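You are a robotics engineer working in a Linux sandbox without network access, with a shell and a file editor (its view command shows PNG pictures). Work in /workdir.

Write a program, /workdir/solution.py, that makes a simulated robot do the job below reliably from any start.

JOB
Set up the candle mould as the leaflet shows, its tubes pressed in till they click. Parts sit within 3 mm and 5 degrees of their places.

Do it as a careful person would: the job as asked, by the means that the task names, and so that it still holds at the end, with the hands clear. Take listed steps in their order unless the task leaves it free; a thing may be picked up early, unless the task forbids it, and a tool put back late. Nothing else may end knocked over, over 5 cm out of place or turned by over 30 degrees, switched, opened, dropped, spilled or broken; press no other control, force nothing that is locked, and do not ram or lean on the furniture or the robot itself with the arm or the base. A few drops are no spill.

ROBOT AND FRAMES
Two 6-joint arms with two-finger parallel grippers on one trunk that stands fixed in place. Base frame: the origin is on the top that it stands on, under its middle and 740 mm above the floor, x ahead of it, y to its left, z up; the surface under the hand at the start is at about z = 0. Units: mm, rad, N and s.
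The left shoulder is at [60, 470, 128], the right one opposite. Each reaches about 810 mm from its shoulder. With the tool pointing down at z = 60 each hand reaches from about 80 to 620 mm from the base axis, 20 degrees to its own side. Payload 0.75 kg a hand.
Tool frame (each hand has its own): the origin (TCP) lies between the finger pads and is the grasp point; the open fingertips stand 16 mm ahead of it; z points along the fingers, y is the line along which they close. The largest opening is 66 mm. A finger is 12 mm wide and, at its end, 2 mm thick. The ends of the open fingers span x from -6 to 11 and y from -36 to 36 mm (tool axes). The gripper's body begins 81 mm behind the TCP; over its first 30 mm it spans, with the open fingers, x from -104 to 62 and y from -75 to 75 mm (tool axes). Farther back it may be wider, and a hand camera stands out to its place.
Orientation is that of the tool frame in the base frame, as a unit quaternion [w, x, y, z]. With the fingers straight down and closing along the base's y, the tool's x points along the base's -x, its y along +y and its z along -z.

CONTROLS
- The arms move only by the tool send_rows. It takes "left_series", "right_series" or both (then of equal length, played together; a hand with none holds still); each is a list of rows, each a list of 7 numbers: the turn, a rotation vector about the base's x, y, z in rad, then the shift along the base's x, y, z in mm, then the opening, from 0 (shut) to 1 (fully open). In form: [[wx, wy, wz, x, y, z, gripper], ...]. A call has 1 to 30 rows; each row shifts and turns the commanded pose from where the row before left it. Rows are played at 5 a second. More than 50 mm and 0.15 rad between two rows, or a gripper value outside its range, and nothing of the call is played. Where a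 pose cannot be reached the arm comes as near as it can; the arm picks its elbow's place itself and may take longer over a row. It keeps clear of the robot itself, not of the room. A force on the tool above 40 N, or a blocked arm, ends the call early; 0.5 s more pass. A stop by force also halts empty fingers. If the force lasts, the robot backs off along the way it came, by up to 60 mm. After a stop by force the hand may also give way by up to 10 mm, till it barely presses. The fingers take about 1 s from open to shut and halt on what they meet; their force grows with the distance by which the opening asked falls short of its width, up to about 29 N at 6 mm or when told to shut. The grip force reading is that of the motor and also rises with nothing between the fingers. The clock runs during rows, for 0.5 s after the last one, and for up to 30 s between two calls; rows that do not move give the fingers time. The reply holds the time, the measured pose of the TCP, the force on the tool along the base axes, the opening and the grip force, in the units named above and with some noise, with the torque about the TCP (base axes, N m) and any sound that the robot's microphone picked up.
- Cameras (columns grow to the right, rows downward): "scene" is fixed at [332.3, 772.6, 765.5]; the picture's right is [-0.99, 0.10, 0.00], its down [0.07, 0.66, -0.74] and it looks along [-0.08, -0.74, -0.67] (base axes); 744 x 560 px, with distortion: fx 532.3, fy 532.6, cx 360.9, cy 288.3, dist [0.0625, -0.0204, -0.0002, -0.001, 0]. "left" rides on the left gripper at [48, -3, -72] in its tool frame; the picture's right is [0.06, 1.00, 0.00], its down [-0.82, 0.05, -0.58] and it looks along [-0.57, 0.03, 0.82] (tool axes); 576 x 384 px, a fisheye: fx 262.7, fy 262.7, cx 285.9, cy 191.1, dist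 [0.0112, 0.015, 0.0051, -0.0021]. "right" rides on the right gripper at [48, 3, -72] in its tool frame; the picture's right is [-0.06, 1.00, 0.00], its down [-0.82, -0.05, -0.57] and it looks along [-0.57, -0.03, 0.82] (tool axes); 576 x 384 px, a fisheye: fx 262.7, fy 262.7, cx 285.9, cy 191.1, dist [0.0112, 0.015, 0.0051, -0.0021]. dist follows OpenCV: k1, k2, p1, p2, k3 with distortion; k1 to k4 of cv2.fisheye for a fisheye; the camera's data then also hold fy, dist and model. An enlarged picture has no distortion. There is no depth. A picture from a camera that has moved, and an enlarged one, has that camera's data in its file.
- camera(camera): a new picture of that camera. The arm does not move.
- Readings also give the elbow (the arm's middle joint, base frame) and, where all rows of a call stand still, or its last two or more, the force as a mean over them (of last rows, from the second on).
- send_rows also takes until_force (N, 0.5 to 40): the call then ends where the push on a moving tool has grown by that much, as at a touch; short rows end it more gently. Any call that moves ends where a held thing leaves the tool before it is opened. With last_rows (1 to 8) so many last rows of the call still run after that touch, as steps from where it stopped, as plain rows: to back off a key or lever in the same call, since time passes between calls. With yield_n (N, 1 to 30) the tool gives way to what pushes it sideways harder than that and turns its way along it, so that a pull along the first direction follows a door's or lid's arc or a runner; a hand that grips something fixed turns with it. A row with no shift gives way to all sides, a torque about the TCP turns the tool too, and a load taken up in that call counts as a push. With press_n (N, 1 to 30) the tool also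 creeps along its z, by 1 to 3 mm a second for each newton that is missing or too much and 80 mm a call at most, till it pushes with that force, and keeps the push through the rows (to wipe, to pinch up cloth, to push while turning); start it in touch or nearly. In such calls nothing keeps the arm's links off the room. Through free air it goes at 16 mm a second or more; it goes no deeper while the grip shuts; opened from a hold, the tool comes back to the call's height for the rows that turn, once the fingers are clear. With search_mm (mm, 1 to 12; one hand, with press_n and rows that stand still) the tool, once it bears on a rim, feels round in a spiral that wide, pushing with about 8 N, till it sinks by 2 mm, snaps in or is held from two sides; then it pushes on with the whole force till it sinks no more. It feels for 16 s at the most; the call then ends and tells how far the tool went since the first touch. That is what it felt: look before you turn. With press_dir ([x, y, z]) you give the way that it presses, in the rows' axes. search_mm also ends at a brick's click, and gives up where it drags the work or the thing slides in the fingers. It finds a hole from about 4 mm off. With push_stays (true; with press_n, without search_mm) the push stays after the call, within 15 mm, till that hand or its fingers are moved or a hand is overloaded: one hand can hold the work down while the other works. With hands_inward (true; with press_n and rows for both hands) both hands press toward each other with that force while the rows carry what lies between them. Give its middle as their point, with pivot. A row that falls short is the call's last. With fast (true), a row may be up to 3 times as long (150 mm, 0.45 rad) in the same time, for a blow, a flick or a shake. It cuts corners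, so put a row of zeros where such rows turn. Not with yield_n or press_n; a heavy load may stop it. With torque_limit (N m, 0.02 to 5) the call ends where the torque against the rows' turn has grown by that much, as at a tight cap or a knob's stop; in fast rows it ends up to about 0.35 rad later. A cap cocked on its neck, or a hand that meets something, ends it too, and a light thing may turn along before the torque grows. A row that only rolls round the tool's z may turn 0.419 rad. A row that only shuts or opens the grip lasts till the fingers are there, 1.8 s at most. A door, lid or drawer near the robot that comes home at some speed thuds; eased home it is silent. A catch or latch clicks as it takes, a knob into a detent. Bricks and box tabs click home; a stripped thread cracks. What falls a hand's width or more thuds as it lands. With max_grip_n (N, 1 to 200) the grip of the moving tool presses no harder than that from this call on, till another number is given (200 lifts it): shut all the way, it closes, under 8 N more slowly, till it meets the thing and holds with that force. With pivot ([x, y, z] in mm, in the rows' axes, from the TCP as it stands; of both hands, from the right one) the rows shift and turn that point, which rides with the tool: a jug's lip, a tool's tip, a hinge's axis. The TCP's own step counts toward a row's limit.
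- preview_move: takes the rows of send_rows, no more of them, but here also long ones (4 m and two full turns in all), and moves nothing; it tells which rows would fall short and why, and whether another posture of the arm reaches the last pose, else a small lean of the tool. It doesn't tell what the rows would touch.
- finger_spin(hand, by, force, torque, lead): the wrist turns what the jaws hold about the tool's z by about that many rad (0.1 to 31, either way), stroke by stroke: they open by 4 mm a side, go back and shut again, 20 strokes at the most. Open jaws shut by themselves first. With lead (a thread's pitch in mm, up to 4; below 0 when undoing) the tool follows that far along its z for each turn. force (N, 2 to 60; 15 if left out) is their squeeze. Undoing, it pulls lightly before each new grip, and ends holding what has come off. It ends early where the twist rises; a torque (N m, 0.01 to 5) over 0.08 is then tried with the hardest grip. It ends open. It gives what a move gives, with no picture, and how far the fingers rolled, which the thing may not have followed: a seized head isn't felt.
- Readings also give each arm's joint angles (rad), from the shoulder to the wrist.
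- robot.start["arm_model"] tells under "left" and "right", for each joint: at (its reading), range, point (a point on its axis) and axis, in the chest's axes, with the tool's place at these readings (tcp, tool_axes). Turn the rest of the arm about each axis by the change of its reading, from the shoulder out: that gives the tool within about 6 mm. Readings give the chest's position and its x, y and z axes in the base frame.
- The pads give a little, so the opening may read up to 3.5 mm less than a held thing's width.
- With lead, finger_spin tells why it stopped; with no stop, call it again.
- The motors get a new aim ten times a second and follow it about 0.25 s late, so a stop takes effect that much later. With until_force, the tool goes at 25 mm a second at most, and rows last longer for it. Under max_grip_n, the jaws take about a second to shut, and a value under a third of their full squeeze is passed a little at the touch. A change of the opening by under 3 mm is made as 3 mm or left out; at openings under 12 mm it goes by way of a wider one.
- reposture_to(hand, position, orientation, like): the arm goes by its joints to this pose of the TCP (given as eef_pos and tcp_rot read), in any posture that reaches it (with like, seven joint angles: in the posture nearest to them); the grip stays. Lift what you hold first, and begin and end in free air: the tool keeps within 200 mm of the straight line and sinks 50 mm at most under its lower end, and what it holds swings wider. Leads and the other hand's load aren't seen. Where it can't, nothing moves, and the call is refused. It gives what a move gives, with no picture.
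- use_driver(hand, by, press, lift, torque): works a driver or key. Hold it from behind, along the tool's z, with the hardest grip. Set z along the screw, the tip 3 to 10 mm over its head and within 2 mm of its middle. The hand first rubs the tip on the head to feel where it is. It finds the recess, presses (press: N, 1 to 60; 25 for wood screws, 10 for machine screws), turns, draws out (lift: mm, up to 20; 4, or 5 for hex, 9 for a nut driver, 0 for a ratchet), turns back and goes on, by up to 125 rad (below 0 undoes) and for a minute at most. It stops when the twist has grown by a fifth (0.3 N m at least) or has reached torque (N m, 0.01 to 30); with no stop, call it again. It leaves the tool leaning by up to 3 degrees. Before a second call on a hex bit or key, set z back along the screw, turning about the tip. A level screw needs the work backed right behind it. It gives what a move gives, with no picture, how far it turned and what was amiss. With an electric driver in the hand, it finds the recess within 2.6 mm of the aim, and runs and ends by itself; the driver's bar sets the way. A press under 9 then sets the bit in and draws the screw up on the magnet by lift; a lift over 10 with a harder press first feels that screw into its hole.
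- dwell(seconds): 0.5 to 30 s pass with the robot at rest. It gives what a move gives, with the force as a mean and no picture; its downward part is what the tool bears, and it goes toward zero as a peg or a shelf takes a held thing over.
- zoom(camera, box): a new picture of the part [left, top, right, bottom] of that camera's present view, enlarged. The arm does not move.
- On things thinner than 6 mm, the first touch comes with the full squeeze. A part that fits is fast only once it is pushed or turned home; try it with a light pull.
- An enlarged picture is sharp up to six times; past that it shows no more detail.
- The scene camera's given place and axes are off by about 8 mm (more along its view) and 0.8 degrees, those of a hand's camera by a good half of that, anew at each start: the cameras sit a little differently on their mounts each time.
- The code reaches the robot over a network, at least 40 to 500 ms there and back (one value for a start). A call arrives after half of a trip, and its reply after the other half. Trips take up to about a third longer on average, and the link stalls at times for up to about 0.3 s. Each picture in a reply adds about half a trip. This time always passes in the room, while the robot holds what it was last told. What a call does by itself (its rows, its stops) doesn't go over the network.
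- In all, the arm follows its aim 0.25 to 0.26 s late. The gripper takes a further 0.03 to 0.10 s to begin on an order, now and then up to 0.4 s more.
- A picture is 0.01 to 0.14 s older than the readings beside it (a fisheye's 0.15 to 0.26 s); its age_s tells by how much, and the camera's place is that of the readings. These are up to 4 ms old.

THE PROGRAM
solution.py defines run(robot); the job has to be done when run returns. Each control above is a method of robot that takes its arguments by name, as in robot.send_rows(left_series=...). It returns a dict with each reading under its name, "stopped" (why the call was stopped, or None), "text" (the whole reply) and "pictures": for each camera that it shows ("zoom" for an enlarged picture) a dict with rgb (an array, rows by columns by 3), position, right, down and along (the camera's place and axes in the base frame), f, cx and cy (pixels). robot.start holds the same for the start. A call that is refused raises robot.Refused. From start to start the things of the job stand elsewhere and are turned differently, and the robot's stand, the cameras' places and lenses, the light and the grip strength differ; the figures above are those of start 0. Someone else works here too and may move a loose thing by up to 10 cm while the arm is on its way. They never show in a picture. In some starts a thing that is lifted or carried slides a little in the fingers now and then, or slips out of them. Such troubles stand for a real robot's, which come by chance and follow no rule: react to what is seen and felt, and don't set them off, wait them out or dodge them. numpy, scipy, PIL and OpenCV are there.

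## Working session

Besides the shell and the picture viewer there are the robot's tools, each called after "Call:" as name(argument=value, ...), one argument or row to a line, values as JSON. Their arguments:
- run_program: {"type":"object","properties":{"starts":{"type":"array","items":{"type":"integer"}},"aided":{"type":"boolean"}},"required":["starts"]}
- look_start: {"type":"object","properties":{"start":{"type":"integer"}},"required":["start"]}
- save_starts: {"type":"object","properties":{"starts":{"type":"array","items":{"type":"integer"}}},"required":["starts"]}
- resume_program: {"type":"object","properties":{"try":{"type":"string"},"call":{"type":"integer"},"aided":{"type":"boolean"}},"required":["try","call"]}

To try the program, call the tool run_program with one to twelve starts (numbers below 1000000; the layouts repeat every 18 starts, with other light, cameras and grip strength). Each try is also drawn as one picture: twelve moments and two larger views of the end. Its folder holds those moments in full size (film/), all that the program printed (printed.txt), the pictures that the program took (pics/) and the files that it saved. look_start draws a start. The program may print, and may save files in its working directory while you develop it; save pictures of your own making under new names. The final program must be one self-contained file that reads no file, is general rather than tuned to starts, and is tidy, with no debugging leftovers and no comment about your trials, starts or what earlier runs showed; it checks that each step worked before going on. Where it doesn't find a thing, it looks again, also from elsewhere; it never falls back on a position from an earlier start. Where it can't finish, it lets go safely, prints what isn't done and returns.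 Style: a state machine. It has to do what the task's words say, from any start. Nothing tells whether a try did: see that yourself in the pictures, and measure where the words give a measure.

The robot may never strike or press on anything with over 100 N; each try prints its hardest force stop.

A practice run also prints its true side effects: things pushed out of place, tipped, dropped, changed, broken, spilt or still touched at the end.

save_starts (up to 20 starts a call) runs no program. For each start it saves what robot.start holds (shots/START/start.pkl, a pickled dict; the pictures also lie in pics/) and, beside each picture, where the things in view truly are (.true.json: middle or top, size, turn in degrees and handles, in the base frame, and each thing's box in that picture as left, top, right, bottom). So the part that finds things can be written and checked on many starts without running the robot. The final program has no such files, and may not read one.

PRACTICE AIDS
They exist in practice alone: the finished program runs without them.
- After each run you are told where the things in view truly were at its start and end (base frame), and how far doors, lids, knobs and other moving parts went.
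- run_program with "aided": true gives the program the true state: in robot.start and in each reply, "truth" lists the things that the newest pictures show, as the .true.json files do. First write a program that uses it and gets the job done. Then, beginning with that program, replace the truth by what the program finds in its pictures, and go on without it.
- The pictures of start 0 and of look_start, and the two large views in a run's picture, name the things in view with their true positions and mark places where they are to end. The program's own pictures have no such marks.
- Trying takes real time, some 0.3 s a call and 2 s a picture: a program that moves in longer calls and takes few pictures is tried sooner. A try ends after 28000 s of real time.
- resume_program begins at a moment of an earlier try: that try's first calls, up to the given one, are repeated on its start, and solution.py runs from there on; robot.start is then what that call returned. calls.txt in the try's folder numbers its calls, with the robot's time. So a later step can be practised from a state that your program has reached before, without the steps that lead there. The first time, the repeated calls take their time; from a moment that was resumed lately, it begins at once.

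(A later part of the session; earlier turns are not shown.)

```bash
cd /workdir && cat src/e_arm.py src/f_room.py
```

```text
# ------------------------------------------------------------------ the arms

UPPER_ARM, FOREARM, HAND = np.array([59.55, 0, 300.0]), 300.0, 199.7
# The wrist always bends the same way and the elbow stays bent, so no path meets a singular posture.
JOINT_LOW = np.array([-2.4, -1.4, 0.5, -2.95, 0.3, -2.95])
JOINT_HIGH = np.array([2.4, 1.15, 2.9, 2.95, 2.05, 2.95])
FULL_GAP, SHUT = 66.0, 1.0      # the opening reads less than SHUT with nothing between the fingers
DROOP = np.array([2.5, 2.2, 2.5, 4, 6, 60]) * 1e-3            # rad that a joint gives for each N m
STICTION = np.array([4.5, 2, 6.8, 6, 3.5, 6.5]) * 1e-3      # rad that it trails its aim unloaded
STICTION_LOAD = np.array([0, 1.5, 0.87, 0, 0, 0]) * 1e-3    # and for each N m on it
DROOP_DOUBT = 3.5e-3    # rad by which a joint's droop may differ from what is reckoned


class Arm:
    """Kinematics of one arm. Joint angles q are true ones: the motors' readings plus offsets."""

    def __init__(self, name, start):
        self.name, self.side = name, 1 if name == "left" else -1
        self.shoulder = np.add(start["chest position"], start["arm_model"][name]["point"][1])
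        self.offset = np.zeros(6)
        self.lens = start["pictures"][name]
        self.read(start)
        self.given_mount = inv(self.reading) @ camera_pose(self.lens)
        self.mount = self.given_mount
        self.grip = min(self.gap / FULL_GAP, 1.0)
        self.holding = self.in_hand = None
        self.lag_error = np.zeros((2, 6))   # of each joint's droop, and of its stiction
        self.doubt = np.diag(np.repeat([0, DROOP_DOUBT, 1.5e-3], 6) ** 2)
        self.guess_aim(2e-3, 0.7)

    def read(self, reply):
        w, x, y, z = reply[f"{self.name}_tcp_rot"]
        self.reading = pose(reply[f"{self.name}_eef_pos"], Rotation.from_quat([x, y, z, w]).as_matrix())
        self.motors = np.array(reply[f"{self.name}_joint angles"])[[0, 1, 3, 4, 5, 6]]
        self.motors[[0, 3, 5]] *= -self.side
        self.motors = self.motors_at(self.reading)
        self.gap = reply[f"{self.name}_opening"]

    def motors_at(self, reading):
        """The motors' angles, more finely than they are reported, where the pose tells them."""
        fine = self.solve(reading, limited=False)
        return fine if np.abs(fine - self.motors).max() < 0.03 else self.motors

    @property
    def q(self):
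        return self.motors + self.offset

    @property
    def tool(self):
        return self.chain(self.q)[0]

    @property
    def carried(self):
        """The pose of the part that it holds, or held last."""
        return self.tool @ self.in_hand

    @property
    def load(self):
        return self.holding and (self.holding.kind, self.in_hand)

    def chain(self, q):
        """The tool's pose, the elbow, the wrist and the joints' axes."""
        q = np.moveaxis(np.asarray(q, float), -1, 0)
        waist = spin(2, q[0])
        fore = waist @ spin(1, q[1] + q[2])
        elbow = self.shoulder + waist @ spin(1, q[1]) @ UPPER_ARM
        wrist = elbow + FOREARM * fore[..., 2]
        rolled = fore @ spin(2, q[3])
        turn = rolled @ spin(1, q[4]) @ spin(2, q[5])
        axes = (waist[..., 2], waist[..., 1], waist[..., 1], fore[..., 2], rolled[..., 1], turn[..., 2])
        return pose(wrist + HAND * turn[..., 2], turn), elbow, wrist, np.stack(axes, -2)

    def solve(self, T, limited=True):
        """Joint angles for tool poses; NaN where there are none."""
        x, y, z = np.moveaxis(T[..., :3, 3] - HAND * T[..., :3, 2] - self.shoulder, -1, 0)
        upper, crook = np.linalg.norm(UPPER_ARM), np.arctan2(UPPER_ARM[0], UPPER_ARM[2])
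        cos = (x * x + y * y + z * z - upper ** 2 - FOREARM ** 2) / (2 * upper * FOREARM)
        bend = np.arccos(np.where(np.abs(cos) < 1, cos, np.nan))
        lean = np.arctan2(np.hypot(x, y), z) - np.arctan2(FOREARM * np.sin(bend), upper + FOREARM * cos)
        waist = np.arctan2(y, x)
        M = np.swapaxes(spin(2, waist) @ spin(1, lean + bend), -1, -2) @ T[..., :3, :3]
        q = np.stack([waist, lean - crook, bend + crook, np.arctan2(M[..., 1, 2], M[..., 0, 2]),
                      np.arccos(np.clip(M[..., 2, 2], -1, 1)), np.arctan2(M[..., 2, 1], -M[..., 2, 0])], -1)
        if limited:
            q = np.where(((q >= JOINT_LOW) & (q <= JOINT_HIGH)).all(-1, keepdims=True), q, np.nan)
        return q

    def moves(self, path):
        """The tool's turn and shift from each posture to the next."""
        poses = self.chain(path)[0]
        return np.array([twist_between(a, b) for a, b in zip(poses, poses[1:])])

    def steps(self, a, b):
        """The postures after a, up to b, at most a row apart."""
        for count in itertools.count(2):
            path = np.linspace(a, b, count)
            if (np.linalg.norm(self.moves(path).reshape(-1, 2, 3), axis=2) < (0.14, 47)).all():
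                return path[1:]

    def jacobian(self, q, point):
        """For each joint a column: how it turns the tool and shifts a point of it."""
        _, elbow, wrist, axes = self.chain(q)
        pivots = np.array([self.shoulder, self.shoulder, elbow, wrist, wrist, wrist])
        return np.c_[axes, np.cross(axes, point - pivots)].T

    def torques(self, q, force, point, last=5):
        """N m about each joint, from a force (N) at a point of the link after joint `last`."""
        return force @ self.jacobian(q, point)[3:] / 1000 * (np.arange(6) <= last)

    def lag(self, q, way):
        """How far the aim must lie from q for each joint to stop there when it comes that way."""
        tool, elbow, wrist, _ = self.chain(q)
        weights = ((7.8, 0.3 * self.shoulder + 0.7 * elbow, 1), (7.4, 0.45 * elbow + 0.55 * wrist, 2),
                   (8.8, apply(tool, (-10, 0, -115)), 5))
        load = sum(self.torques(q, -Z * weight, point, last) for weight, point, last in weights)
        middle = self.lag_error[0] - DROOP * load
        return middle + way * (STICTION + STICTION_LOAD * np.abs(load) + self.lag_error[1])

    def learn_lag(self, aim, way, travel):
        """A Kalman filter: from where a free move ended, correct the supposed aim and the joints' lag.

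        Rows only ever shift and turn the robot's aim, so its error is one of the tool's pose, not of the joints.
        """
        keep = np.repeat([1, np.exp(-travel / 2), 1], 6)
        drift = np.repeat([3e-4, 0.1, 6e-4, 2e-4], (3, 3, 6, 6))
        doubt = self.doubt * np.outer(keep, keep) + np.diag(drift ** 2 + DROOP_DOUBT ** 2 * (1 - keep ** 2))
        self.lag_error *= keep[6:].reshape(2, 6)
        due = self.chain(self.motors + self.lag(self.q, way))[0]
        to_joints = np.linalg.pinv(self.jacobian(self.motors, self.reading[:3, 3]))
        miss = to_joints @ twist_between(due, self.chain(aim)[0])
        to_joints[:, :3] = to_joints[:, :3] @ due[:3, :3]
        seen = np.hstack([-to_joints, np.eye(6), np.diag(way)])
        weight = np.linalg.inv(seen @ doubt @ seen.T + np.diag(np.where(way, 1.5e-3, STICTION) ** 2))
        gain = doubt @ seen.T @ weight / max(1, miss @ weight @ miss / 20) ** 0.5
        step, self.doubt = gain @ miss, doubt - gain @ seen @ doubt
        self.aim = self.aim + to_joints @ step[:6]
        self.lag_error += step[6:].reshape(2, 6)

    def guess_aim(self, turn_doubt, shift_doubt):
        """The robot has set its own aim, and the arm has sunk a little below it."""
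        self.aim = self.motors + self.lag(self.q, 0)
        self.doubt[:6], self.doubt[:, :6] = 0, 0
        self.doubt[:6, :6] = np.diag(np.repeat([turn_doubt, shift_doubt], 3) ** 2)

    def balls(self, q, gap=None):
        """Centres and radii of balls that fill the gripper, then the wrist, forearm and upper arm."""
        tool, elbow, wrist, _ = self.chain(q)
        hand = hand_balls(self.gap if gap is None else gap)
        links = [apply(tool, [(-8, 0, -150)])[..., 0, :], wrist]
        links += [wrist + (elbow - wrist) * t for t in np.linspace(0.15, 1, 7)]
        links += [elbow + (self.shoulder - elbow) * t for t in np.linspace(0.17, 0.85, 5)]
        centres = np.concatenate([apply(tool, hand[:, :3]), np.stack(links, -2)], -2)
        return centres, np.r_[hand[:, 3], 42, 45, np.full(12, 38)]


def ball_gaps(centres, radii, other_centres, other_radii):
    apart = np.linalg.norm(centres[..., :, None, :] - other_centres[..., None, :, :], axis=-1)
    return (apart - radii[:, None] - other_radii).min((-1, -2))


class Stopped(Exception):
    """A move ended early."""


class Rig:
    """The robot's two arms and cameras."""
    STILL = 6e-4    # rad: a joint that is this near its goal is left alone

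    def __init__(self, robot):
        self.robot = robot
        self.arms = [Arm(name, robot.start) for name in ("left", "right")]
        self.clicked = 0    # how many tubes are home: each snaps as it goes home and pops if it comes loose

    def other(self, arm):
        return self.arms[arm is self.arms[0]]

    def call(self, control, **arguments):
        try:
            reply = getattr(self.robot, control)(**arguments)
        except self.robot.Refused as refusal:
            raise Stopped(f"the robot refuses: {refusal}") from refusal
        for line in reply["text"].splitlines():
            if line.startswith("heard"):
                self.clicked = np.clip(self.clicked + line.count("snap") - line.count("pop"), 0, len(SLOTS))
        return reply

    def play(self, arm, aims, grip=None):
        """Lead the motors' aim through these joint angles, one row for each where it can."""
        if np.isnan(aims).any():
            raise Stopped("the arm cannot reach that pose")
        arm.grip = arm.grip if grip is None else grip
        steps = [step for last, aim in zip([arm.aim, *aims], aims) for step in arm.steps(last, aim)]
        for chunk in np.array_split(steps, -(-len(steps) // 30)):
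            rows = [[*map(float, move), float(arm.grip)] for move in arm.moves([arm.aim, *chunk])]
            reply = self.call("send_rows", **{f"{arm.name}_series": rows})
            arm.aim = chunk[-1]
            for each in self.arms:
                each.read(reply)
            if reply["stopped"] or "out of reach" in reply["text"]:
                arm.guess_aim(0.015, 8)
                raise Stopped(reply["stopped"] or "the arm falls short of a pose")

    def follow(self, arm, path, free=True):
        """Move through joint angles, a row apart, aiming ahead by each joint's stiction."""
        start = last = arm.q
        way, aims = np.zeros(6), []
        for q in path:
            moving = np.abs(q - last) > self.STILL
            way, last = np.where(moving, np.sign(q - last), way), np.where(moving, q, last)
            aims.append(q - arm.offset + arm.lag(q, way))
        self.play(arm, [*aims, aims[-1], aims[-1], path[-1] - arm.offset + arm.lag(path[-1], 0)])
        if free:
            arm.learn_lag(aims[-1], way, np.abs(path[-1] - start).max())
        if np.linalg.norm(arm.moves([arm.q, path[-1]])[0, 3:]) > 15:
            raise Stopped("the arm does not get to its pose")

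    def travel(self, arm, corners, speed):
        """Move along straight pieces in joint space, starting and ending gently."""
        dense = np.vstack([np.linspace(a, b, 40, endpoint=False)
                           for a, b in zip([arm.q, *corners], corners)] + [corners[-1]])
        places = arm.chain(dense)[0][:, :3, 3]
        cost = np.maximum(np.linalg.norm(np.diff(places, axis=0), axis=1) / speed,
                          np.abs(np.diff(dense, axis=0)).max(1) / (speed * 3e-3))
        clock = np.r_[0, np.cumsum(cost + 1e-9)]
        steps = np.arange(int(clock[-1]) + 3)
        pace = np.minimum(1, 0.4 * np.minimum(steps + 1, steps[::-1] + 0.7))
        times = np.cumsum(pace) / pace.sum() * clock[-1]
        self.follow(arm, np.array([np.interp(times, clock, joint) for joint in dense.T]).T)

    def line(self, arm, goal, speed=12.0, free=True):
        """Move the tool straight to a pose."""
        start = arm.tool
        move = twist_between(start, goal)
        count = int(max(np.linalg.norm(move[3:]) / speed, np.linalg.norm(move[:3]) / 0.06)) + 1
        path = arm.solve(np.array([twisted(start, move * (k + 1) / count) for k in range(count)]), False)
        if not np.abs(np.diff(np.vstack([arm.q, path]), axis=0)).max() < 0.6:
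            raise Stopped("the arm cannot follow that line")
        self.follow(arm, path, free)

    def settle(self, arm, goal, point, within, loose, tries=4):
        """Correct the pose till a point of the tool is where the goal puts it, less strictly along `loose`."""
        for _ in range(tries):
            off = apply(arm.tool, point) - apply(goal, point)
            off -= 0.65 * loose * (off @ loose)
            if np.linalg.norm(off) < within and np.linalg.norm(twist_between(arm.tool, goal)[:3]) < 0.6 * DEG:
                return
            self.line(arm, goal)

    def push(self, arm, goal, force, point, rows=6):
        """Aim so far beyond a pose that the soft joints press with about this force at the point."""
        q = arm.solve(goal, False)
        torque = arm.torques(q, force, point)
        aim = q - arm.offset + arm.lag(q, np.tanh(torque / 0.3)) + DROOP * torque
        self.play(arm, [*np.linspace(arm.aim, aim, rows + 1)[1:], aim, aim])

    def relax(self, arm):
        """Stop pressing: aim at where the arm is."""
        self.play(arm, np.linspace(arm.aim, arm.motors + arm.lag(arm.q, 0), 4)[1:])

    def set_gap(self, arm, gap):
        if abs(gap / FULL_GAP - arm.grip) > 0.01:
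            self.play(arm, [arm.aim] * 3, grip=gap / FULL_GAP)

    def view(self, arm, around=None):
        """The hand camera's whole picture, or an enlarged one that holds the points given."""
        if around is None:
            picture = self.call("camera", camera=arm.name)["pictures"][arm.name]
        else:
            uv = lens_project(arm.lens, apply(inv(arm.tool @ arm.mount), around))
            size = np.array(arm.lens["rgb"].shape[1::-1])
            low, high = np.clip(uv.min(0) - 6, 0, size - 40), np.clip(uv.max(0) + 6, 40, size)
            box = [*np.minimum(low, high - 40), *np.maximum(high, low + 40)]
            picture = self.call("zoom", camera=arm.name, box=[int(v) for v in box])["pictures"]["zoom"]
        view = View(picture)
        view.arm, view.gap, view.motors = arm, arm.gap, arm.motors_at(view.T @ inv(arm.given_mount))
        view.other_arm = self.other(arm).balls(self.other(arm).q)
        return place_view(view)


def place_view(view, correction=np.eye(4)):
    """Give a hand camera's view its pose, by the arm's present calibration."""
    view.tool = correction @ view.arm.chain(view.motors + view.arm.offset)[0]
    view.T = view.tool @ view.arm.mount
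    view.fingers = (finger_shape(view.gap), view.tool)
    return view


# ------------------------------------------------------------------ keeping clear

TALLEST, SAFE_HEIGHT = 265.0, 160.0     # of anything on the table, and of the loose parts
REARMOST = -250.0       # no part of an arm goes farther back than the robot itself stands
TABLE_TRUST = 8.0       # the fingers may come this much nearer to the table than to anything on it


def shortened(way, clear):
    """The corners of a way, after its start, that cannot be skipped."""
    here = 0
    while here < len(way) - 1:
        here = next(k for k in range(len(way) - 1, here, -1) if k == here + 1 or clear(way[here], way[k]))
        yield way[here]


class Room:
    """What stands on the table, and ways for an arm between it."""

    def __init__(self, rig):
        self.rig, self.things, self.table = rig, [], None
        self.mirages = []   # what seemed to be a thing from afar and was none
        self.fixed = [(MAST, np.eye(4))] + [(ARM_FOOT, pose(a.shoulder * (1, 1, 0))) for a in rig.arms]
        self.random = np.random.default_rng(0)

    def all(self, kind):
        return [thing for thing in self.things if thing.kind == kind]

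    def one(self, kind):
        return next(iter(self.all(kind)), None)

    def scenery(self, *without):
        return [(thing.shape, thing.T) for thing in self.things if thing not in without]

    def overlaps(self, thing):
        """Would the thing stand inside another? Only pins stand in their block."""
        centre, radius = thing.shape.bounds()
        points = apply(thing.T, np.vstack([centre, centre + 0.8 * (thing.shape.points[::5] - centre)]))
        others = [t for t in self.things if {t.kind, thing.kind} != {"pin", "pin block"}]
        return any(shape.distance(apply(inv(T), points)).min() < -1.5 or np.linalg.norm(
            apply(T, shape.bounds()[0]) - points[0]) < 15 for shape, T in self.fixed + [(t.shape, t.T) for t in others])

    def is_mirage(self, thing):
        return any(other.kind == thing.kind and np.linalg.norm(other.middle - thing.middle) < 20
                   for other in self.mirages)

    def is_free(self, thing, T, margin=-3.0):
        """Is there room for a part at that pose, between the loose things or, with a margin, all things?"""
        balls = PART_BALLS[thing.kind]
        others = [(t.shape, t.T) for t in self.things if t is not thing and (
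            margin > 0 or t.slot is None and t.kind in PART_BALLS)]
        return all(shape.room_for(apply(inv(place) @ T, balls[:, :3]), balls[:, 3]) > margin
                   for shape, place in self.fixed + others)

    def clearance(self, arm, q, gap=None, load=None, handled=None, gone=None, floor=0.0, other_arm=True):
        """The least room (mm) around the arm in each posture.

        load: a part's kind and pose in the hand. handled: a thing that the fingers may touch.
        gone: a thing that will have been taken away by then.
        """
        q = np.asarray(q)
        out = np.full(q.shape[:-1], -np.inf)
        valid = ~np.isnan(q).any(-1)
        if not valid.any():
            return out
        centres, radii = arm.balls(q[valid], gap)
        links, link_radii = centres[:, -12:], radii[-12:]
        centres, radii = centres[:, :-5], radii[:-5]
        if load:
            balls = PART_BALLS[load[0]]
            carried = apply(arm.chain(q[valid])[0] @ load[1], balls[:, :3])
            centres, radii = np.concatenate([carried, centres], 1), np.r_[balls[:, 3], radii]
        bulky = radii > 12.5
        above = centres[..., 2] - radii - np.broadcast_to(floor, valid.shape)[valid][:, None]
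        above += np.where(bulky, 0, np.clip(4 * above, 0, TABLE_TRUST))
        room = np.minimum(above.min(1), (links[..., 0] - link_radii).min(1) - REARMOST)
        for shape, T in self.fixed + self.scenery(arm.holding, handled, gone):
            room = np.minimum(room, shape.room_for(apply(inv(T), centres), radii))
        if handled:
            room = np.minimum(room, handled.shape.room_for(apply(inv(handled.T), centres[:, bulky]), radii[bulky]))
        bulky[-9:] = False
        room = np.minimum(room, 22 + ball_gaps(centres[:, bulky], radii[bulky], links[:, :7], link_radii[:7]))
        room = np.minimum(room, ball_gaps(centres[:, :-7], radii[:-7], links[:, 7:], link_radii[7:]))
        if other_arm:
            other = self.rig.other(arm)
            room = np.minimum(room, ball_gaps(centres, radii, *other.balls(other.q)) - 20)
        out[valid] = room
        return out

    def route(self, arm, goal, margin, floor, thorough):
        """Corners of a clear way in joint space, or None. Near its ends it may be as tight as they are."""
        load, ends = arm.load, np.array([arm.q, goal])
        end_places = arm.chain(ends)[0][:, :3, 3]
        end_room = self.clearance(arm, ends, load=load)
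        end_height = self.clearance(arm, ends, load=load, floor=floor)

        def clear(a, b):
            q = np.linspace(a, b, int(np.abs(b - a).max() / 0.035) + 3)
            apart = arm.chain(q)[0][:, None, :3, 3] - end_places
            need = np.minimum(margin, (end_room - 2 + 0.2 * np.linalg.norm(apart, axis=-1)).min(1))
            height = np.minimum(0, (end_height - 3 + 0.6 * np.linalg.norm(apart[..., :2], axis=-1)).min(1))
            return (self.clearance(arm, q, load=load, floor=floor + height - need) >= need).all()

        def raised(q):
            tool = arm.chain(q)[0]
            inward = unit((arm.shoulder - tool[:3, 3]) * (1, 1, 0))
            lifts = [Z * up + inward * back for up in (40, 90, 150, 220) for back in (0, 40, 90)]
            found = arm.solve(shifted(tool, np.array(lifts)))
            return [q] + [p for p in found[~np.isnan(found).any(1)] if clear(q, p)]

        if clear(*ends):
            return [goal]
        starts, goals = raised(ends[0]), raised(goal)
        ways = [[a, b] for a in starts for b in goals]
        for _ in range(80):
            a, b = (side[self.random.integers(len(side))] for side in (starts, goals))
            via = (a + b) / 2 + self.random.normal((0, -0.4, 0, 0, 0, 0), (0.3, 0.3, 0.3, 0.6, 0.4, 0.6))
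            ways.append([a, np.clip(via, JOINT_LOW, JOINT_HIGH), b])
        weights = np.array([3, 3, 2, 1, 1, 0.5])
        ways.sort(key=lambda way: np.linalg.norm(np.diff([ends[0], *way, goal], axis=0) * weights, axis=1).sum())
        for way in ways:
            if all(clear(a, b) for a, b in zip(way, way[1:])):
                return [*way, goal]
        return self.grope(arm, ends, clear) if thorough else None

    def grope(self, arm, ends, clear):
        """Grow ways out of both ends by small random moves of the tool, till two of them can be joined."""
        trees = [[end] for end in ends[:, None].tolist()]
        for attempt in range(1500):
            own, other = trees[attempt % 2], trees[1 - attempt % 2]
            way = own[int(len(own) * self.random.random() ** 0.5)]
            move = self.random.normal((0, 0, 0, 0, 0, 20), (0.25, 0.25, 0.25, 40, 40, 30))
            q = arm.solve(twisted(arm.chain(way[-1])[0], move))
            if not np.isnan(q).any() and clear(np.array(way[-1]), q):
                own.append([*way, q])
                rest = min(other, key=lambda rest: np.abs(rest[-1] - q).sum())
                if clear(q, np.array(rest[-1])):
                    way = np.array(own[-1] + rest[::-1])
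                    return list(shortened(way[::-1] if attempt % 2 else way, clear))
        return None

    def go(self, arm, goal, floor=None):
        """Travel above the height of loose things where that can be done: they may have been moved."""
        if np.isnan(goal).any():
            raise Stopped("the arm cannot reach that pose")
        floor = floor or (SAFE_HEIGHT if self.things else TALLEST)
        for margin, lower, thorough in ((25, 0, False), (12, 0, False), (15, 60, False), (8, 110, False), (8, 140, True)):
            corners = self.route(arm, goal, margin, floor - lower, thorough)
            if corners:
                return self.rig.travel(arm, corners, 36 if margin > 10 else 12)
        raise Stopped("there is no clear way")

    def viewpoints(self, arm, eye, target, floor=0.0):
        """Postures that put the hand's camera at the eye, looking at the target."""
        camera = pose(eye, turn_onto(-Z, np.subtract(target, eye)) @ spin(0, np.pi))
        q = arm.solve(camera @ pose(turn=spin(2, np.arange(0, 360, 10) * DEG)) @ inv(arm.mount))
        return q[self.clearance(arm, q, floor=floor, other_arm=False) > 10]
```

```bash
cd /workdir && cat src/h_calib.py src/i_plan.py
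```

```text
# ------------------------------------------------------------------ calibration

def camera_ways(view, T, angle, shift):
    """The ways in which a thing seems off because the camera's pose is."""
    return np.vstack([turns(T, view.eye, *np.eye(3) * angle * DEG), slides(*np.eye(3) * shift)])


class Calibration:
    """The joints' offsets, the cameras' mounts and the things' places that best explain what was seen."""
    OFFSETS = np.array([1.0, 0.6, 1.0, 2.5, 2.5, 2.5]) * DEG
    TIP = pose((0, 0, 10))

    def __init__(self, arms):
        self.arms, self.base, self.sightings, self.bearings = arms, None, [], []
        self.mounts = {arm: (arm.given_mount, np.r_[np.full(3, 0.45 * DEG), 5, 5, 5]) for arm in arms}

    def count(self, arm):
        return sum(view.arm is arm for view, *_ in self.sightings)

    def knows_mount(self, arm):
        return self.mounts[arm][0] is not arm.given_mount

    def see_fingers(self, view):
        """Learn where the camera sits from the fingers in its picture."""
        view.T = view.tool @ view.arm.given_mount
        fit = fit_shape([(view, ())], view.fingers[0], view.tool, camera_ways(view, view.tool, 0.5, 5))
        if fit.good(0.85):
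            view.arm.mount = inv(fit.T) @ view.T
            self.mounts[view.arm] = view.arm.mount, np.r_[np.full(3, 0.45 * DEG), 0.4, 0.4, 0.7]
        return fit.good(0.85)

    def see_base(self, view, scenery=()):
        """The base is large and rigid enough to tell the camera's whole pose."""
        doubt = ((2.8, 10), (1.8, 7), (1.3, 5), (1.0, 4))[min(self.count(view.arm), 3)]
        fit = Fit(self.base.T)
        for _ in range(3):
            fit = max(fit, fit_shape([(view, [view.fingers, *scenery])], self.base.shape, fit.T,
                                     camera_ways(view, fit.T, *doubt), 6), key=lambda f: f.merit)
            if fit.good(0.87):
                break
        if fit.good(0.75, 200):
            slack = np.vstack([turns(fit.T, view.eye, *np.eye(3) * 0.08 * DEG),
                               turns(fit.T, fit.T[:3, 3], X * 0.5 * DEG, Y * 0.5 * DEG, Z * 0.15 * DEG),
                               slides(*0.3 * np.eye(3), 0.007 * (fit.T[:3, 3] - view.eye))])
            whiten = np.linalg.inv(np.linalg.cholesky(2 * fit.cov + slack.T @ slack))
            self.sightings.append((view, view.T, fit.T, whiten))
            view.lighten()
            self.solve()
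        return fit

    def see_landmarks(self, views, room):
        """Other things tell the directions in which the cameras saw them."""
        for view, thing in itertools.product(views, room.things):
            if thing.kind in ("tube", "leaflet") or unit(view.eye - thing.middle)[2] < 0.5:
                continue
            if in_sight(view, apply(thing.T, thing.shape.points[::4])).mean() > 0.8:
                ways = np.vstack([turns(thing.T, view.eye, *view.T[:3, :2].T * 0.6 * DEG),
                                  turns(thing.T, thing.middle, Z * DEG)])
                fit = fit_shape([(view, [view.fingers, *room.scenery(thing)])], thing.shape, thing.T, ways, 2)
                if fit.good(0.7):
                    self.bearings.append((view, thing, unit(apply(inv(view.T), Thing(thing.kind, fit.T).middle))))
        self.solve()

    def unpack(self, x):
        found = {}
        for arm, own in zip(self.arms, x[:24].reshape(2, 12)):
            mount, play = self.mounts[arm]
            found[arm] = own[:6] * self.OFFSETS, twisted(self.TIP, own[6:] * play) @ inv(self.TIP) @ mount
        return found

    def solve(self):
        things = list(dict.fromkeys([self.base] + [thing for _, thing, _ in self.bearings]))
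        views = list(dict.fromkeys(seen[0] for seen in self.sightings + self.bearings))
        middles = {thing: thing.middle for thing in things}

        def moves(x):
            return dict(zip(things, np.c_[x[25:].reshape(-1, 2), np.zeros(len(things))]))

        def misses(x):
            found, shifts = self.unpack(x), moves(x)
            back = {v: inv(v.arm.chain(v.motors + found[v.arm][0])[0] @ found[v.arm][1]) for v in views}
            base = twisted(self.base.T, np.r_[Z * x[24], shifts[self.base]])
            errors = [whiten @ twist_between(seen, camera @ back[view] @ base)
                      for view, camera, seen, whiten in self.sightings]
            errors += [(unit(apply(back[view], middles[thing] + shifts[thing])) - seen) / (0.12 * DEG)
                       for view, thing, seen in self.bearings]
            return np.concatenate([x[:24], x[24:] / 1e3] + [e / (1 + e @ e / 10) ** 0.3 for e in errors])

        x = least_squares(misses, np.zeros(25 + 2 * len(things)), method="lm", xtol=1e-4, ftol=1e-4).x
        for arm, (offset, mount) in self.unpack(x).items():
            arm.offset, arm.mount = offset, mount
        for thing, shift in moves(x).items():
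            thing.T = twisted(thing.T, np.r_[Z * x[24] * (thing is self.base), shift])


# ------------------------------------------------------------------ choosing grasps

SEATS = {"tube": SOCKET_FLOOR, "pan": SOCKET_FLOOR + FLANGE_TOP, "bar": SOCKET_FLOOR + FLANGE_TOP + SADDLE_FLOOR}
SEATS["pin"] = SEATS["bar"] + BAR_HEIGHT - PIN_SHAFT
ENTRIES = {"tube": SOCKET_RIM - SOCKET_FLOOR, "pan": TUBE_LENGTH - FLANGE_TOP,     # how deep each goes in
           "bar": SADDLE_TOP - SADDLE_FLOOR, "pin": PIN_SHAFT}
WIDTHS = {"tube": 25.9, "pan": 52.9, "bar": 16.1, "pin": 15.6}
LIFTS = {"tube": 40, "pan": 40, "bar": 40, "pin": PIN_BLOCK_TOP + 10}
HOVER = 45.0
DETOUR = 200.0      # the cost of having to lay a part down and take it anew
PADS, TIPS = np.array([3, 0, 5.5]), np.array([3.4, 0, 15.5])    # in the tool's axes


@dataclass
class Grasp:
    tool: np.ndarray    # the tool's pose in the part's axes
    cost: float


def side_grasp(height, dip, depth, cost):
    """Across a round part; with the part upright, the tool dips below level and has its camera on top."""
    turn = spin(1, (90 + dip) * DEG) @ spin(2, np.pi)
    return Grasp(pose(Z * height, turn) @ pose(Z * depth - TIPS), cost)


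def top_grasp(along, height, lean, cost):
    """Across a long part from above; leaning raises the camera."""
    tip = (along, 0, height + 5 * abs(np.sin(lean * DEG)))
    return Grasp(pose(tip, spin(1, (180 + lean) * DEG)) @ pose(-TIPS), cost)


AWKWARD = 12.0      # the cost of a grasp that is used only where no better one has room
GRASPS = {
    "tube": [side_grasp(height, dip, 10, abs(height - 84) / 12 + abs(dip - 27) / 7)
             for height in (60, 72, 84, 93) for dip in (5, 13, 20, 27, 35, 43)]
    + [side_grasp(height, dip, 10, AWKWARD + abs(height - 60) / 20)
       for height in (20, 45, 90) for dip in (-30, -12, 10, 35, 55)],
    "pin": [side_grasp(PIN_LENGTH - 9, dip, depth, cost + 6.5 - depth) for depth in (6.5, 4)
            for dip, cost in ((-40, AWKWARD), (-15, AWKWARD), (0, 6), (10, 3), (20, 1), (30, 0), (40, 1.5), (50, 10))],
    "pan": [top_grasp(along, 3.5, lean, abs(along) / 12 + abs(lean - 10) / 10 + AWKWARD * (abs(along) > 50))
            for along in (-65, -40, -20, 0, 20, 40, 65) for lean in (-25, -10, 0, 10, 20, 30)],
    "bar": [top_grasp(along, 4.0, lean, abs(along) / 12 + abs(lean - 10) / 10 + AWKWARD * (abs(along) > 50))
            for along in (-72, -50, -25, 0, 25, 50, 72) for lean in (-25, -10, 0, 10, 20, 30)]}
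for long_part in ("pan", "bar"):     # one that has tumbled is taken off its middle, which is left to the other hand
    GRASPS[long_part] += [Grasp(inv(rest) @ top_grasp(along, 4.0, lean, 0).tool, AWKWARD + abs(abs(along) - 42) / 5)
                          for rest in RESTS[long_part][1:] for along in (-70, -42, -15, 15, 42, 70)
                          for lean in (-20, 0, 20)]
SHAFT_WIDTH = 3.8   # a fallen pin whose head is hemmed in is taken by its shaft
SHAFT_GRASPS = [side_grasp(height, dip, 3, AWKWARD + abs(height - 85) / 12 + abs(dip) / 15)
                for height in (20, 42, 65, 85, 105, 120) for dip in (-45, -25, 0, 25, 45)]
RIM_GAP = 20.5      # fingers that are open this wide straddle the bar and bear on a tube's rim


def alike(kind):
    """The turns that leave a part looking the same."""
    return pose(turn=spin(2, np.arange(0, 360, 15 if kind in ROUND else 180) * DEG))


def release_gap(kind):
    return min(WIDTHS[kind] + 14, FULL_GAP)


def backed(tool, distance):
    return tool @ pose(-Z * distance)


def ease(q):
    """Grows as a posture nears the ends of the joints' ranges."""
    spare = np.minimum(q - JOINT_LOW, JOINT_HIGH - q)
    return (np.maximum(1 - spare / np.array([0.3, 0.2, 0.35, 0.2, 0.2, 0.2]), 0) ** 2).sum(-1) * 5


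def crowding(room):
    """Grows as the room around the hand shrinks."""
    return np.where(room > 1.5, 40 / (np.clip(room, 1.5, 30) + 1), np.inf)


@dataclass
class Plan:
    cost: float
    arm: Arm
    thing: Thing
    grasp: np.ndarray       # the tool's pose in the thing's axes as it lies
    gap: float              # the opening with which the fingers come
    width: float            # of what they close on
    goal: np.ndarray = None  # the pose that the thing is to get
    slot: float = None


class Planner:
    def __init__(self, room):
        self.room = room

    def seat(self, kind, slot):
        return self.room.one("base").T @ pose((slot, 0, SEATS[kind]))

    def track_costs(self, arm, tracks, gap, **things):
        """For runs of tool poses (..., step, 4, 4): how good each is; infinite if the arm can't follow it."""
        q = arm.solve(tracks)
        smooth = np.abs(np.diff(q, axis=-2)).max((-1, -2)) < 0.9
        q[~smooth] = np.nan
        room = self.room.clearance(arm, q, gap, other_arm=False, **things).min(-1)
        return np.where(smooth, crowding(room) + ease(np.nan_to_num(q)).max(-1), np.inf)

    def taking(self, arm, thing, grasps, width, floor=0.0):
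        """For each grasp that has room, the best plan to take the thing with it."""
        tools = np.array([alike(thing.kind) @ grasp.tool for grasp in grasps])
        at = thing.T @ tools
        lift = LIFTS[thing.kind]
        tracks = np.stack([backed(at, HOVER), backed(at, HOVER / 2), at, shifted(at, Z * lift / 2),
                           shifted(at, Z * lift)], -3)
        gaps = np.unique(np.minimum(width + np.array([7, 12, 20]), FULL_GAP))
        costs = np.array([self.track_costs(arm, tracks, gap, handled=thing, floor=floor) + 40 / (gap - width)
                          for gap in gaps])
        costs += 12 * np.abs(at[..., 2, 1])
        best = [np.unravel_index(costs[:, g].argmin(), costs[:, g].shape) for g in range(len(grasps))]
        return [Plan(costs[k, g, turn] + grasps[g].cost, arm, thing, tools[g, turn], gaps[k], width)
                for g, (k, turn) in enumerate(best) if np.isfinite(costs[k, g, turn])]

    def setting(self, arm, thing, grasps, goals, depth):
        """For each tool pose on a part: the least cost of setting it down at a goal, and the pose for that."""
        goals = (np.reshape(goals, (-1, 1, 4, 4)) @ alike(thing.kind)).reshape(-1, 4, 4)
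        at = goals @ np.array(grasps)[:, None]
        tracks = np.stack([shifted(at, Z * (depth + 20)), shifted(at, Z * depth / 2), at,
                           backed(at, HOVER / 2), backed(at, HOVER)], -3)
        costs = self.track_costs(arm, tracks, release_gap(thing.kind), gone=thing)
        return costs.min(1), goals[costs.argmin(1)]

    def finished(self, plans, slots):
        """These ways to hold one part in one hand, each with every slot that it can be set into."""
        found = []
        for slot in slots if plans else ():
            arm, thing = plans[0].arm, plans[0].thing
            seat = self.seat(thing.kind, slot)
            if self.room.is_free(thing, seat):
                costs, goals = self.setting(arm, thing, [p.grasp for p in plans], seat, ENTRIES[thing.kind])
                found += [replace(plan, cost=plan.cost + cost, goal=goal, slot=slot)
                          for plan, cost, goal in zip(plans, costs, goals) if np.isfinite(cost)]
        return found

    def plans(self, thing, slots):
        """Ways to take the thing and set it into one of the slots; at a high cost, to take it only."""
        found = []
        for arm in self.room.rig.arms:
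            takes = self.taking(arm, thing, GRASPS[thing.kind], WIDTHS[thing.kind])
            found += self.finished(takes, slots)
            if thing.kind == "pin" and not thing.upright:
                takes += self.taking(arm, thing, SHAFT_GRASPS, SHAFT_WIDTH, floor=-2.5)
            found += [replace(plan, cost=plan.cost + DETOUR) for plan in takes]
        return found

    def hindrance(self, tube, slots):
        """The least cost of taking a loose tube when others have been set into these slots."""
        standing = [Thing("tube", self.seat("tube", slot), slot) for slot in slots]
        self.room.things += standing
        handy = [grasp for grasp in GRASPS["tube"] if grasp.cost < AWKWARD]
        costs = [plan.cost for arm in self.room.rig.arms for plan in self.taking(arm, tube, handy, WIDTHS["tube"])]
        del self.room.things[-len(standing):]
        return min([DETOUR, *costs])

    def look_ahead(self, plans, things, slots):
        """Add to each plan how much it gets in the way of taking the other tubes."""
        for tube in things if len(slots) > 1 and things[0].kind == "tube" else ():
            if np.linalg.norm(tube.middle - self.room.one("base").middle) < 240:
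                at_worst = self.hindrance(tube, slots)
                next_up = {slot: self.hindrance(tube, [slot]) for slot in slots}
                for plan in plans:
                    plan.cost += (plan.thing is not tube) * (at_worst + next_up.get(plan.slot, 0)) / 2

    def pressing(self, tube):
        """The best way to bring the fingertips onto a tube's rim, going by the pan if that is on."""
        guide = next((pan for pan in self.room.all("pan") if pan.slot is not None), tube)
        along, _, height = apply(inv(guide.T) @ tube.T, Z * TUBE_LENGTH)
        rim = pose((min(SLOTS, key=lambda slot: abs(slot - along)), 0, height))
        plans = []
        for arm, lean in itertools.product(self.room.rig.arms, (0, -8, 8, -15, 15)):
            tools = rim @ alike(guide.kind) @ top_grasp(0, 0, lean, 0).tool
            tracks = np.stack([backed(guide.T @ tools, far) for far in (2 * HOVER, HOVER, 8)], -3)
            costs = self.track_costs(arm, tracks, RIM_GAP + 9, handled=guide) + abs(lean)
            costs += np.abs(np.nan_to_num(arm.solve(tracks[:, -1])) - arm.q).sum(1)
            plans.append(Plan(costs.min(), arm, guide, tools[costs.argmin()], RIM_GAP + 9, RIM_GAP))
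        return min(plans, key=lambda plan: plan.cost)

    def handing_over(self, giver, slots):
        """A posture in which to hold the part out, and the other hand's plan for it; None if there is none."""
        thing, taker = giver.holding, self.room.rig.other(giver)
        gap = release_gap(thing.kind)
        plans = [Plan(grasp.cost, taker, thing, grasp.tool, gap, WIDTHS[thing.kind]) for grasp in GRASPS[thing.kind]]
        plans = [replace(plan, grasp=turn @ plan.grasp)
                 for plan in self.finished(plans, slots[:1]) for turn in alike(thing.kind)[::1 + (thing.kind in ROUND)]]
        own, other = hand_balls(gap), hand_balls(gap + 10)
        for plan in plans:
            tools = giver.in_hand @ np.array([plan.grasp, backed(plan.grasp, HOVER)])
            between = ball_gaps(apply(tools, own[:, :3]), own[:, 3], other[:, :3], other[:, 3]).min()
            plan.cost += 3 * crowding(between - 6)
        plans = sorted((plan for plan in plans if np.isfinite(plan.cost)), key=lambda plan: plan.cost)
        places = self.room.random.uniform((220, -160, 240), (420, 160, 380), (4000, 3))
        poses = pose(places, Rotation.random(len(places), random_state=self.room.random).as_matrix())
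        poses = poses[self.room.clearance(giver, giver.solve(poses @ inv(giver.in_hand)), load=giver.load,
                                          floor=SAFE_HEIGHT, other_arm=False) > 20]
        held_out, options = giver.solve(poses @ inv(giver.in_hand)), []
        for plan in plans[:16]:
            tracks = np.stack([backed(poses @ plan.grasp, far) for far in (2 * HOVER, HOVER, 0)], -3)
            costs = self.track_costs(taker, tracks, gap, gone=thing, floor=SAFE_HEIGHT) + ease(held_out)
            costs += plan.cost + 6 * tracks[:, 0, 2, 2] + 6 * np.abs(poses[:, 2, 0])
            for k in np.argsort(costs)[:8]:
                (centres, radii), theirs = giver.balls(held_out[k]), taker.balls(taker.solve(tracks[k]), gap)
                if np.isfinite(costs[k]) and ball_gaps(centres[-14:], radii[-14:], *theirs).min() > 30:
                    options.append((costs[k], held_out[k], plan))
        return min(options, key=lambda option: option[0])[1:] if options else None

    def resting_place(self, arm, slots):
        """A free place on the table for the held part, if possible one from which it can be set in."""
        thing = arm.holding
        spots = np.array([(x, arm.side * y, 10) for x in range(150, 460, 30) for y in range(-90, 460, 30)], float)
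        free = np.min([shape.distance(apply(inv(T), spots)) for shape, T in
                       self.room.fixed + self.room.scenery(thing)], 0)
        merit = np.minimum(free, 150) - 0.15 * np.linalg.norm(spots - (320, arm.side * 200, 10), axis=1)
        options = []
        for spot, rest in itertools.product(spots[np.argsort(-merit)[:12:3]], RESTS[thing.kind]):
            goals = [flat_pose(*spot[:2], yaw) @ rest for yaw in np.arange(0, 360, 30) * DEG]
            for goal in [goal for goal in goals if self.room.is_free(thing, goal, 12)]:
                (cost,), (goal,) = self.setting(arm, thing, [inv(arm.in_hand)], goal, 20)
                options.append((cost, goal))
        options = sorted((option for option in options if np.isfinite(option[0])), key=lambda option: option[0])
        for _, goal in options[:16:2]:
            thing.T = goal
            if any(plan.slot is not None for plan in self.plans(thing, slots)):
                return goal
        return options[0][1] if options else None

    def place_below(self, arm):
        """The held part's pose when it has been lowered as far as there is room."""
        drops = np.outer(np.arange(0, 600, 3), -Z)
        room = self.room.clearance(arm, arm.solve(shifted(arm.tool, drops), False), load=arm.load)
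        return shifted(arm.carried, drops[np.argmax(room < min(room[0], 0) - 2)])
```

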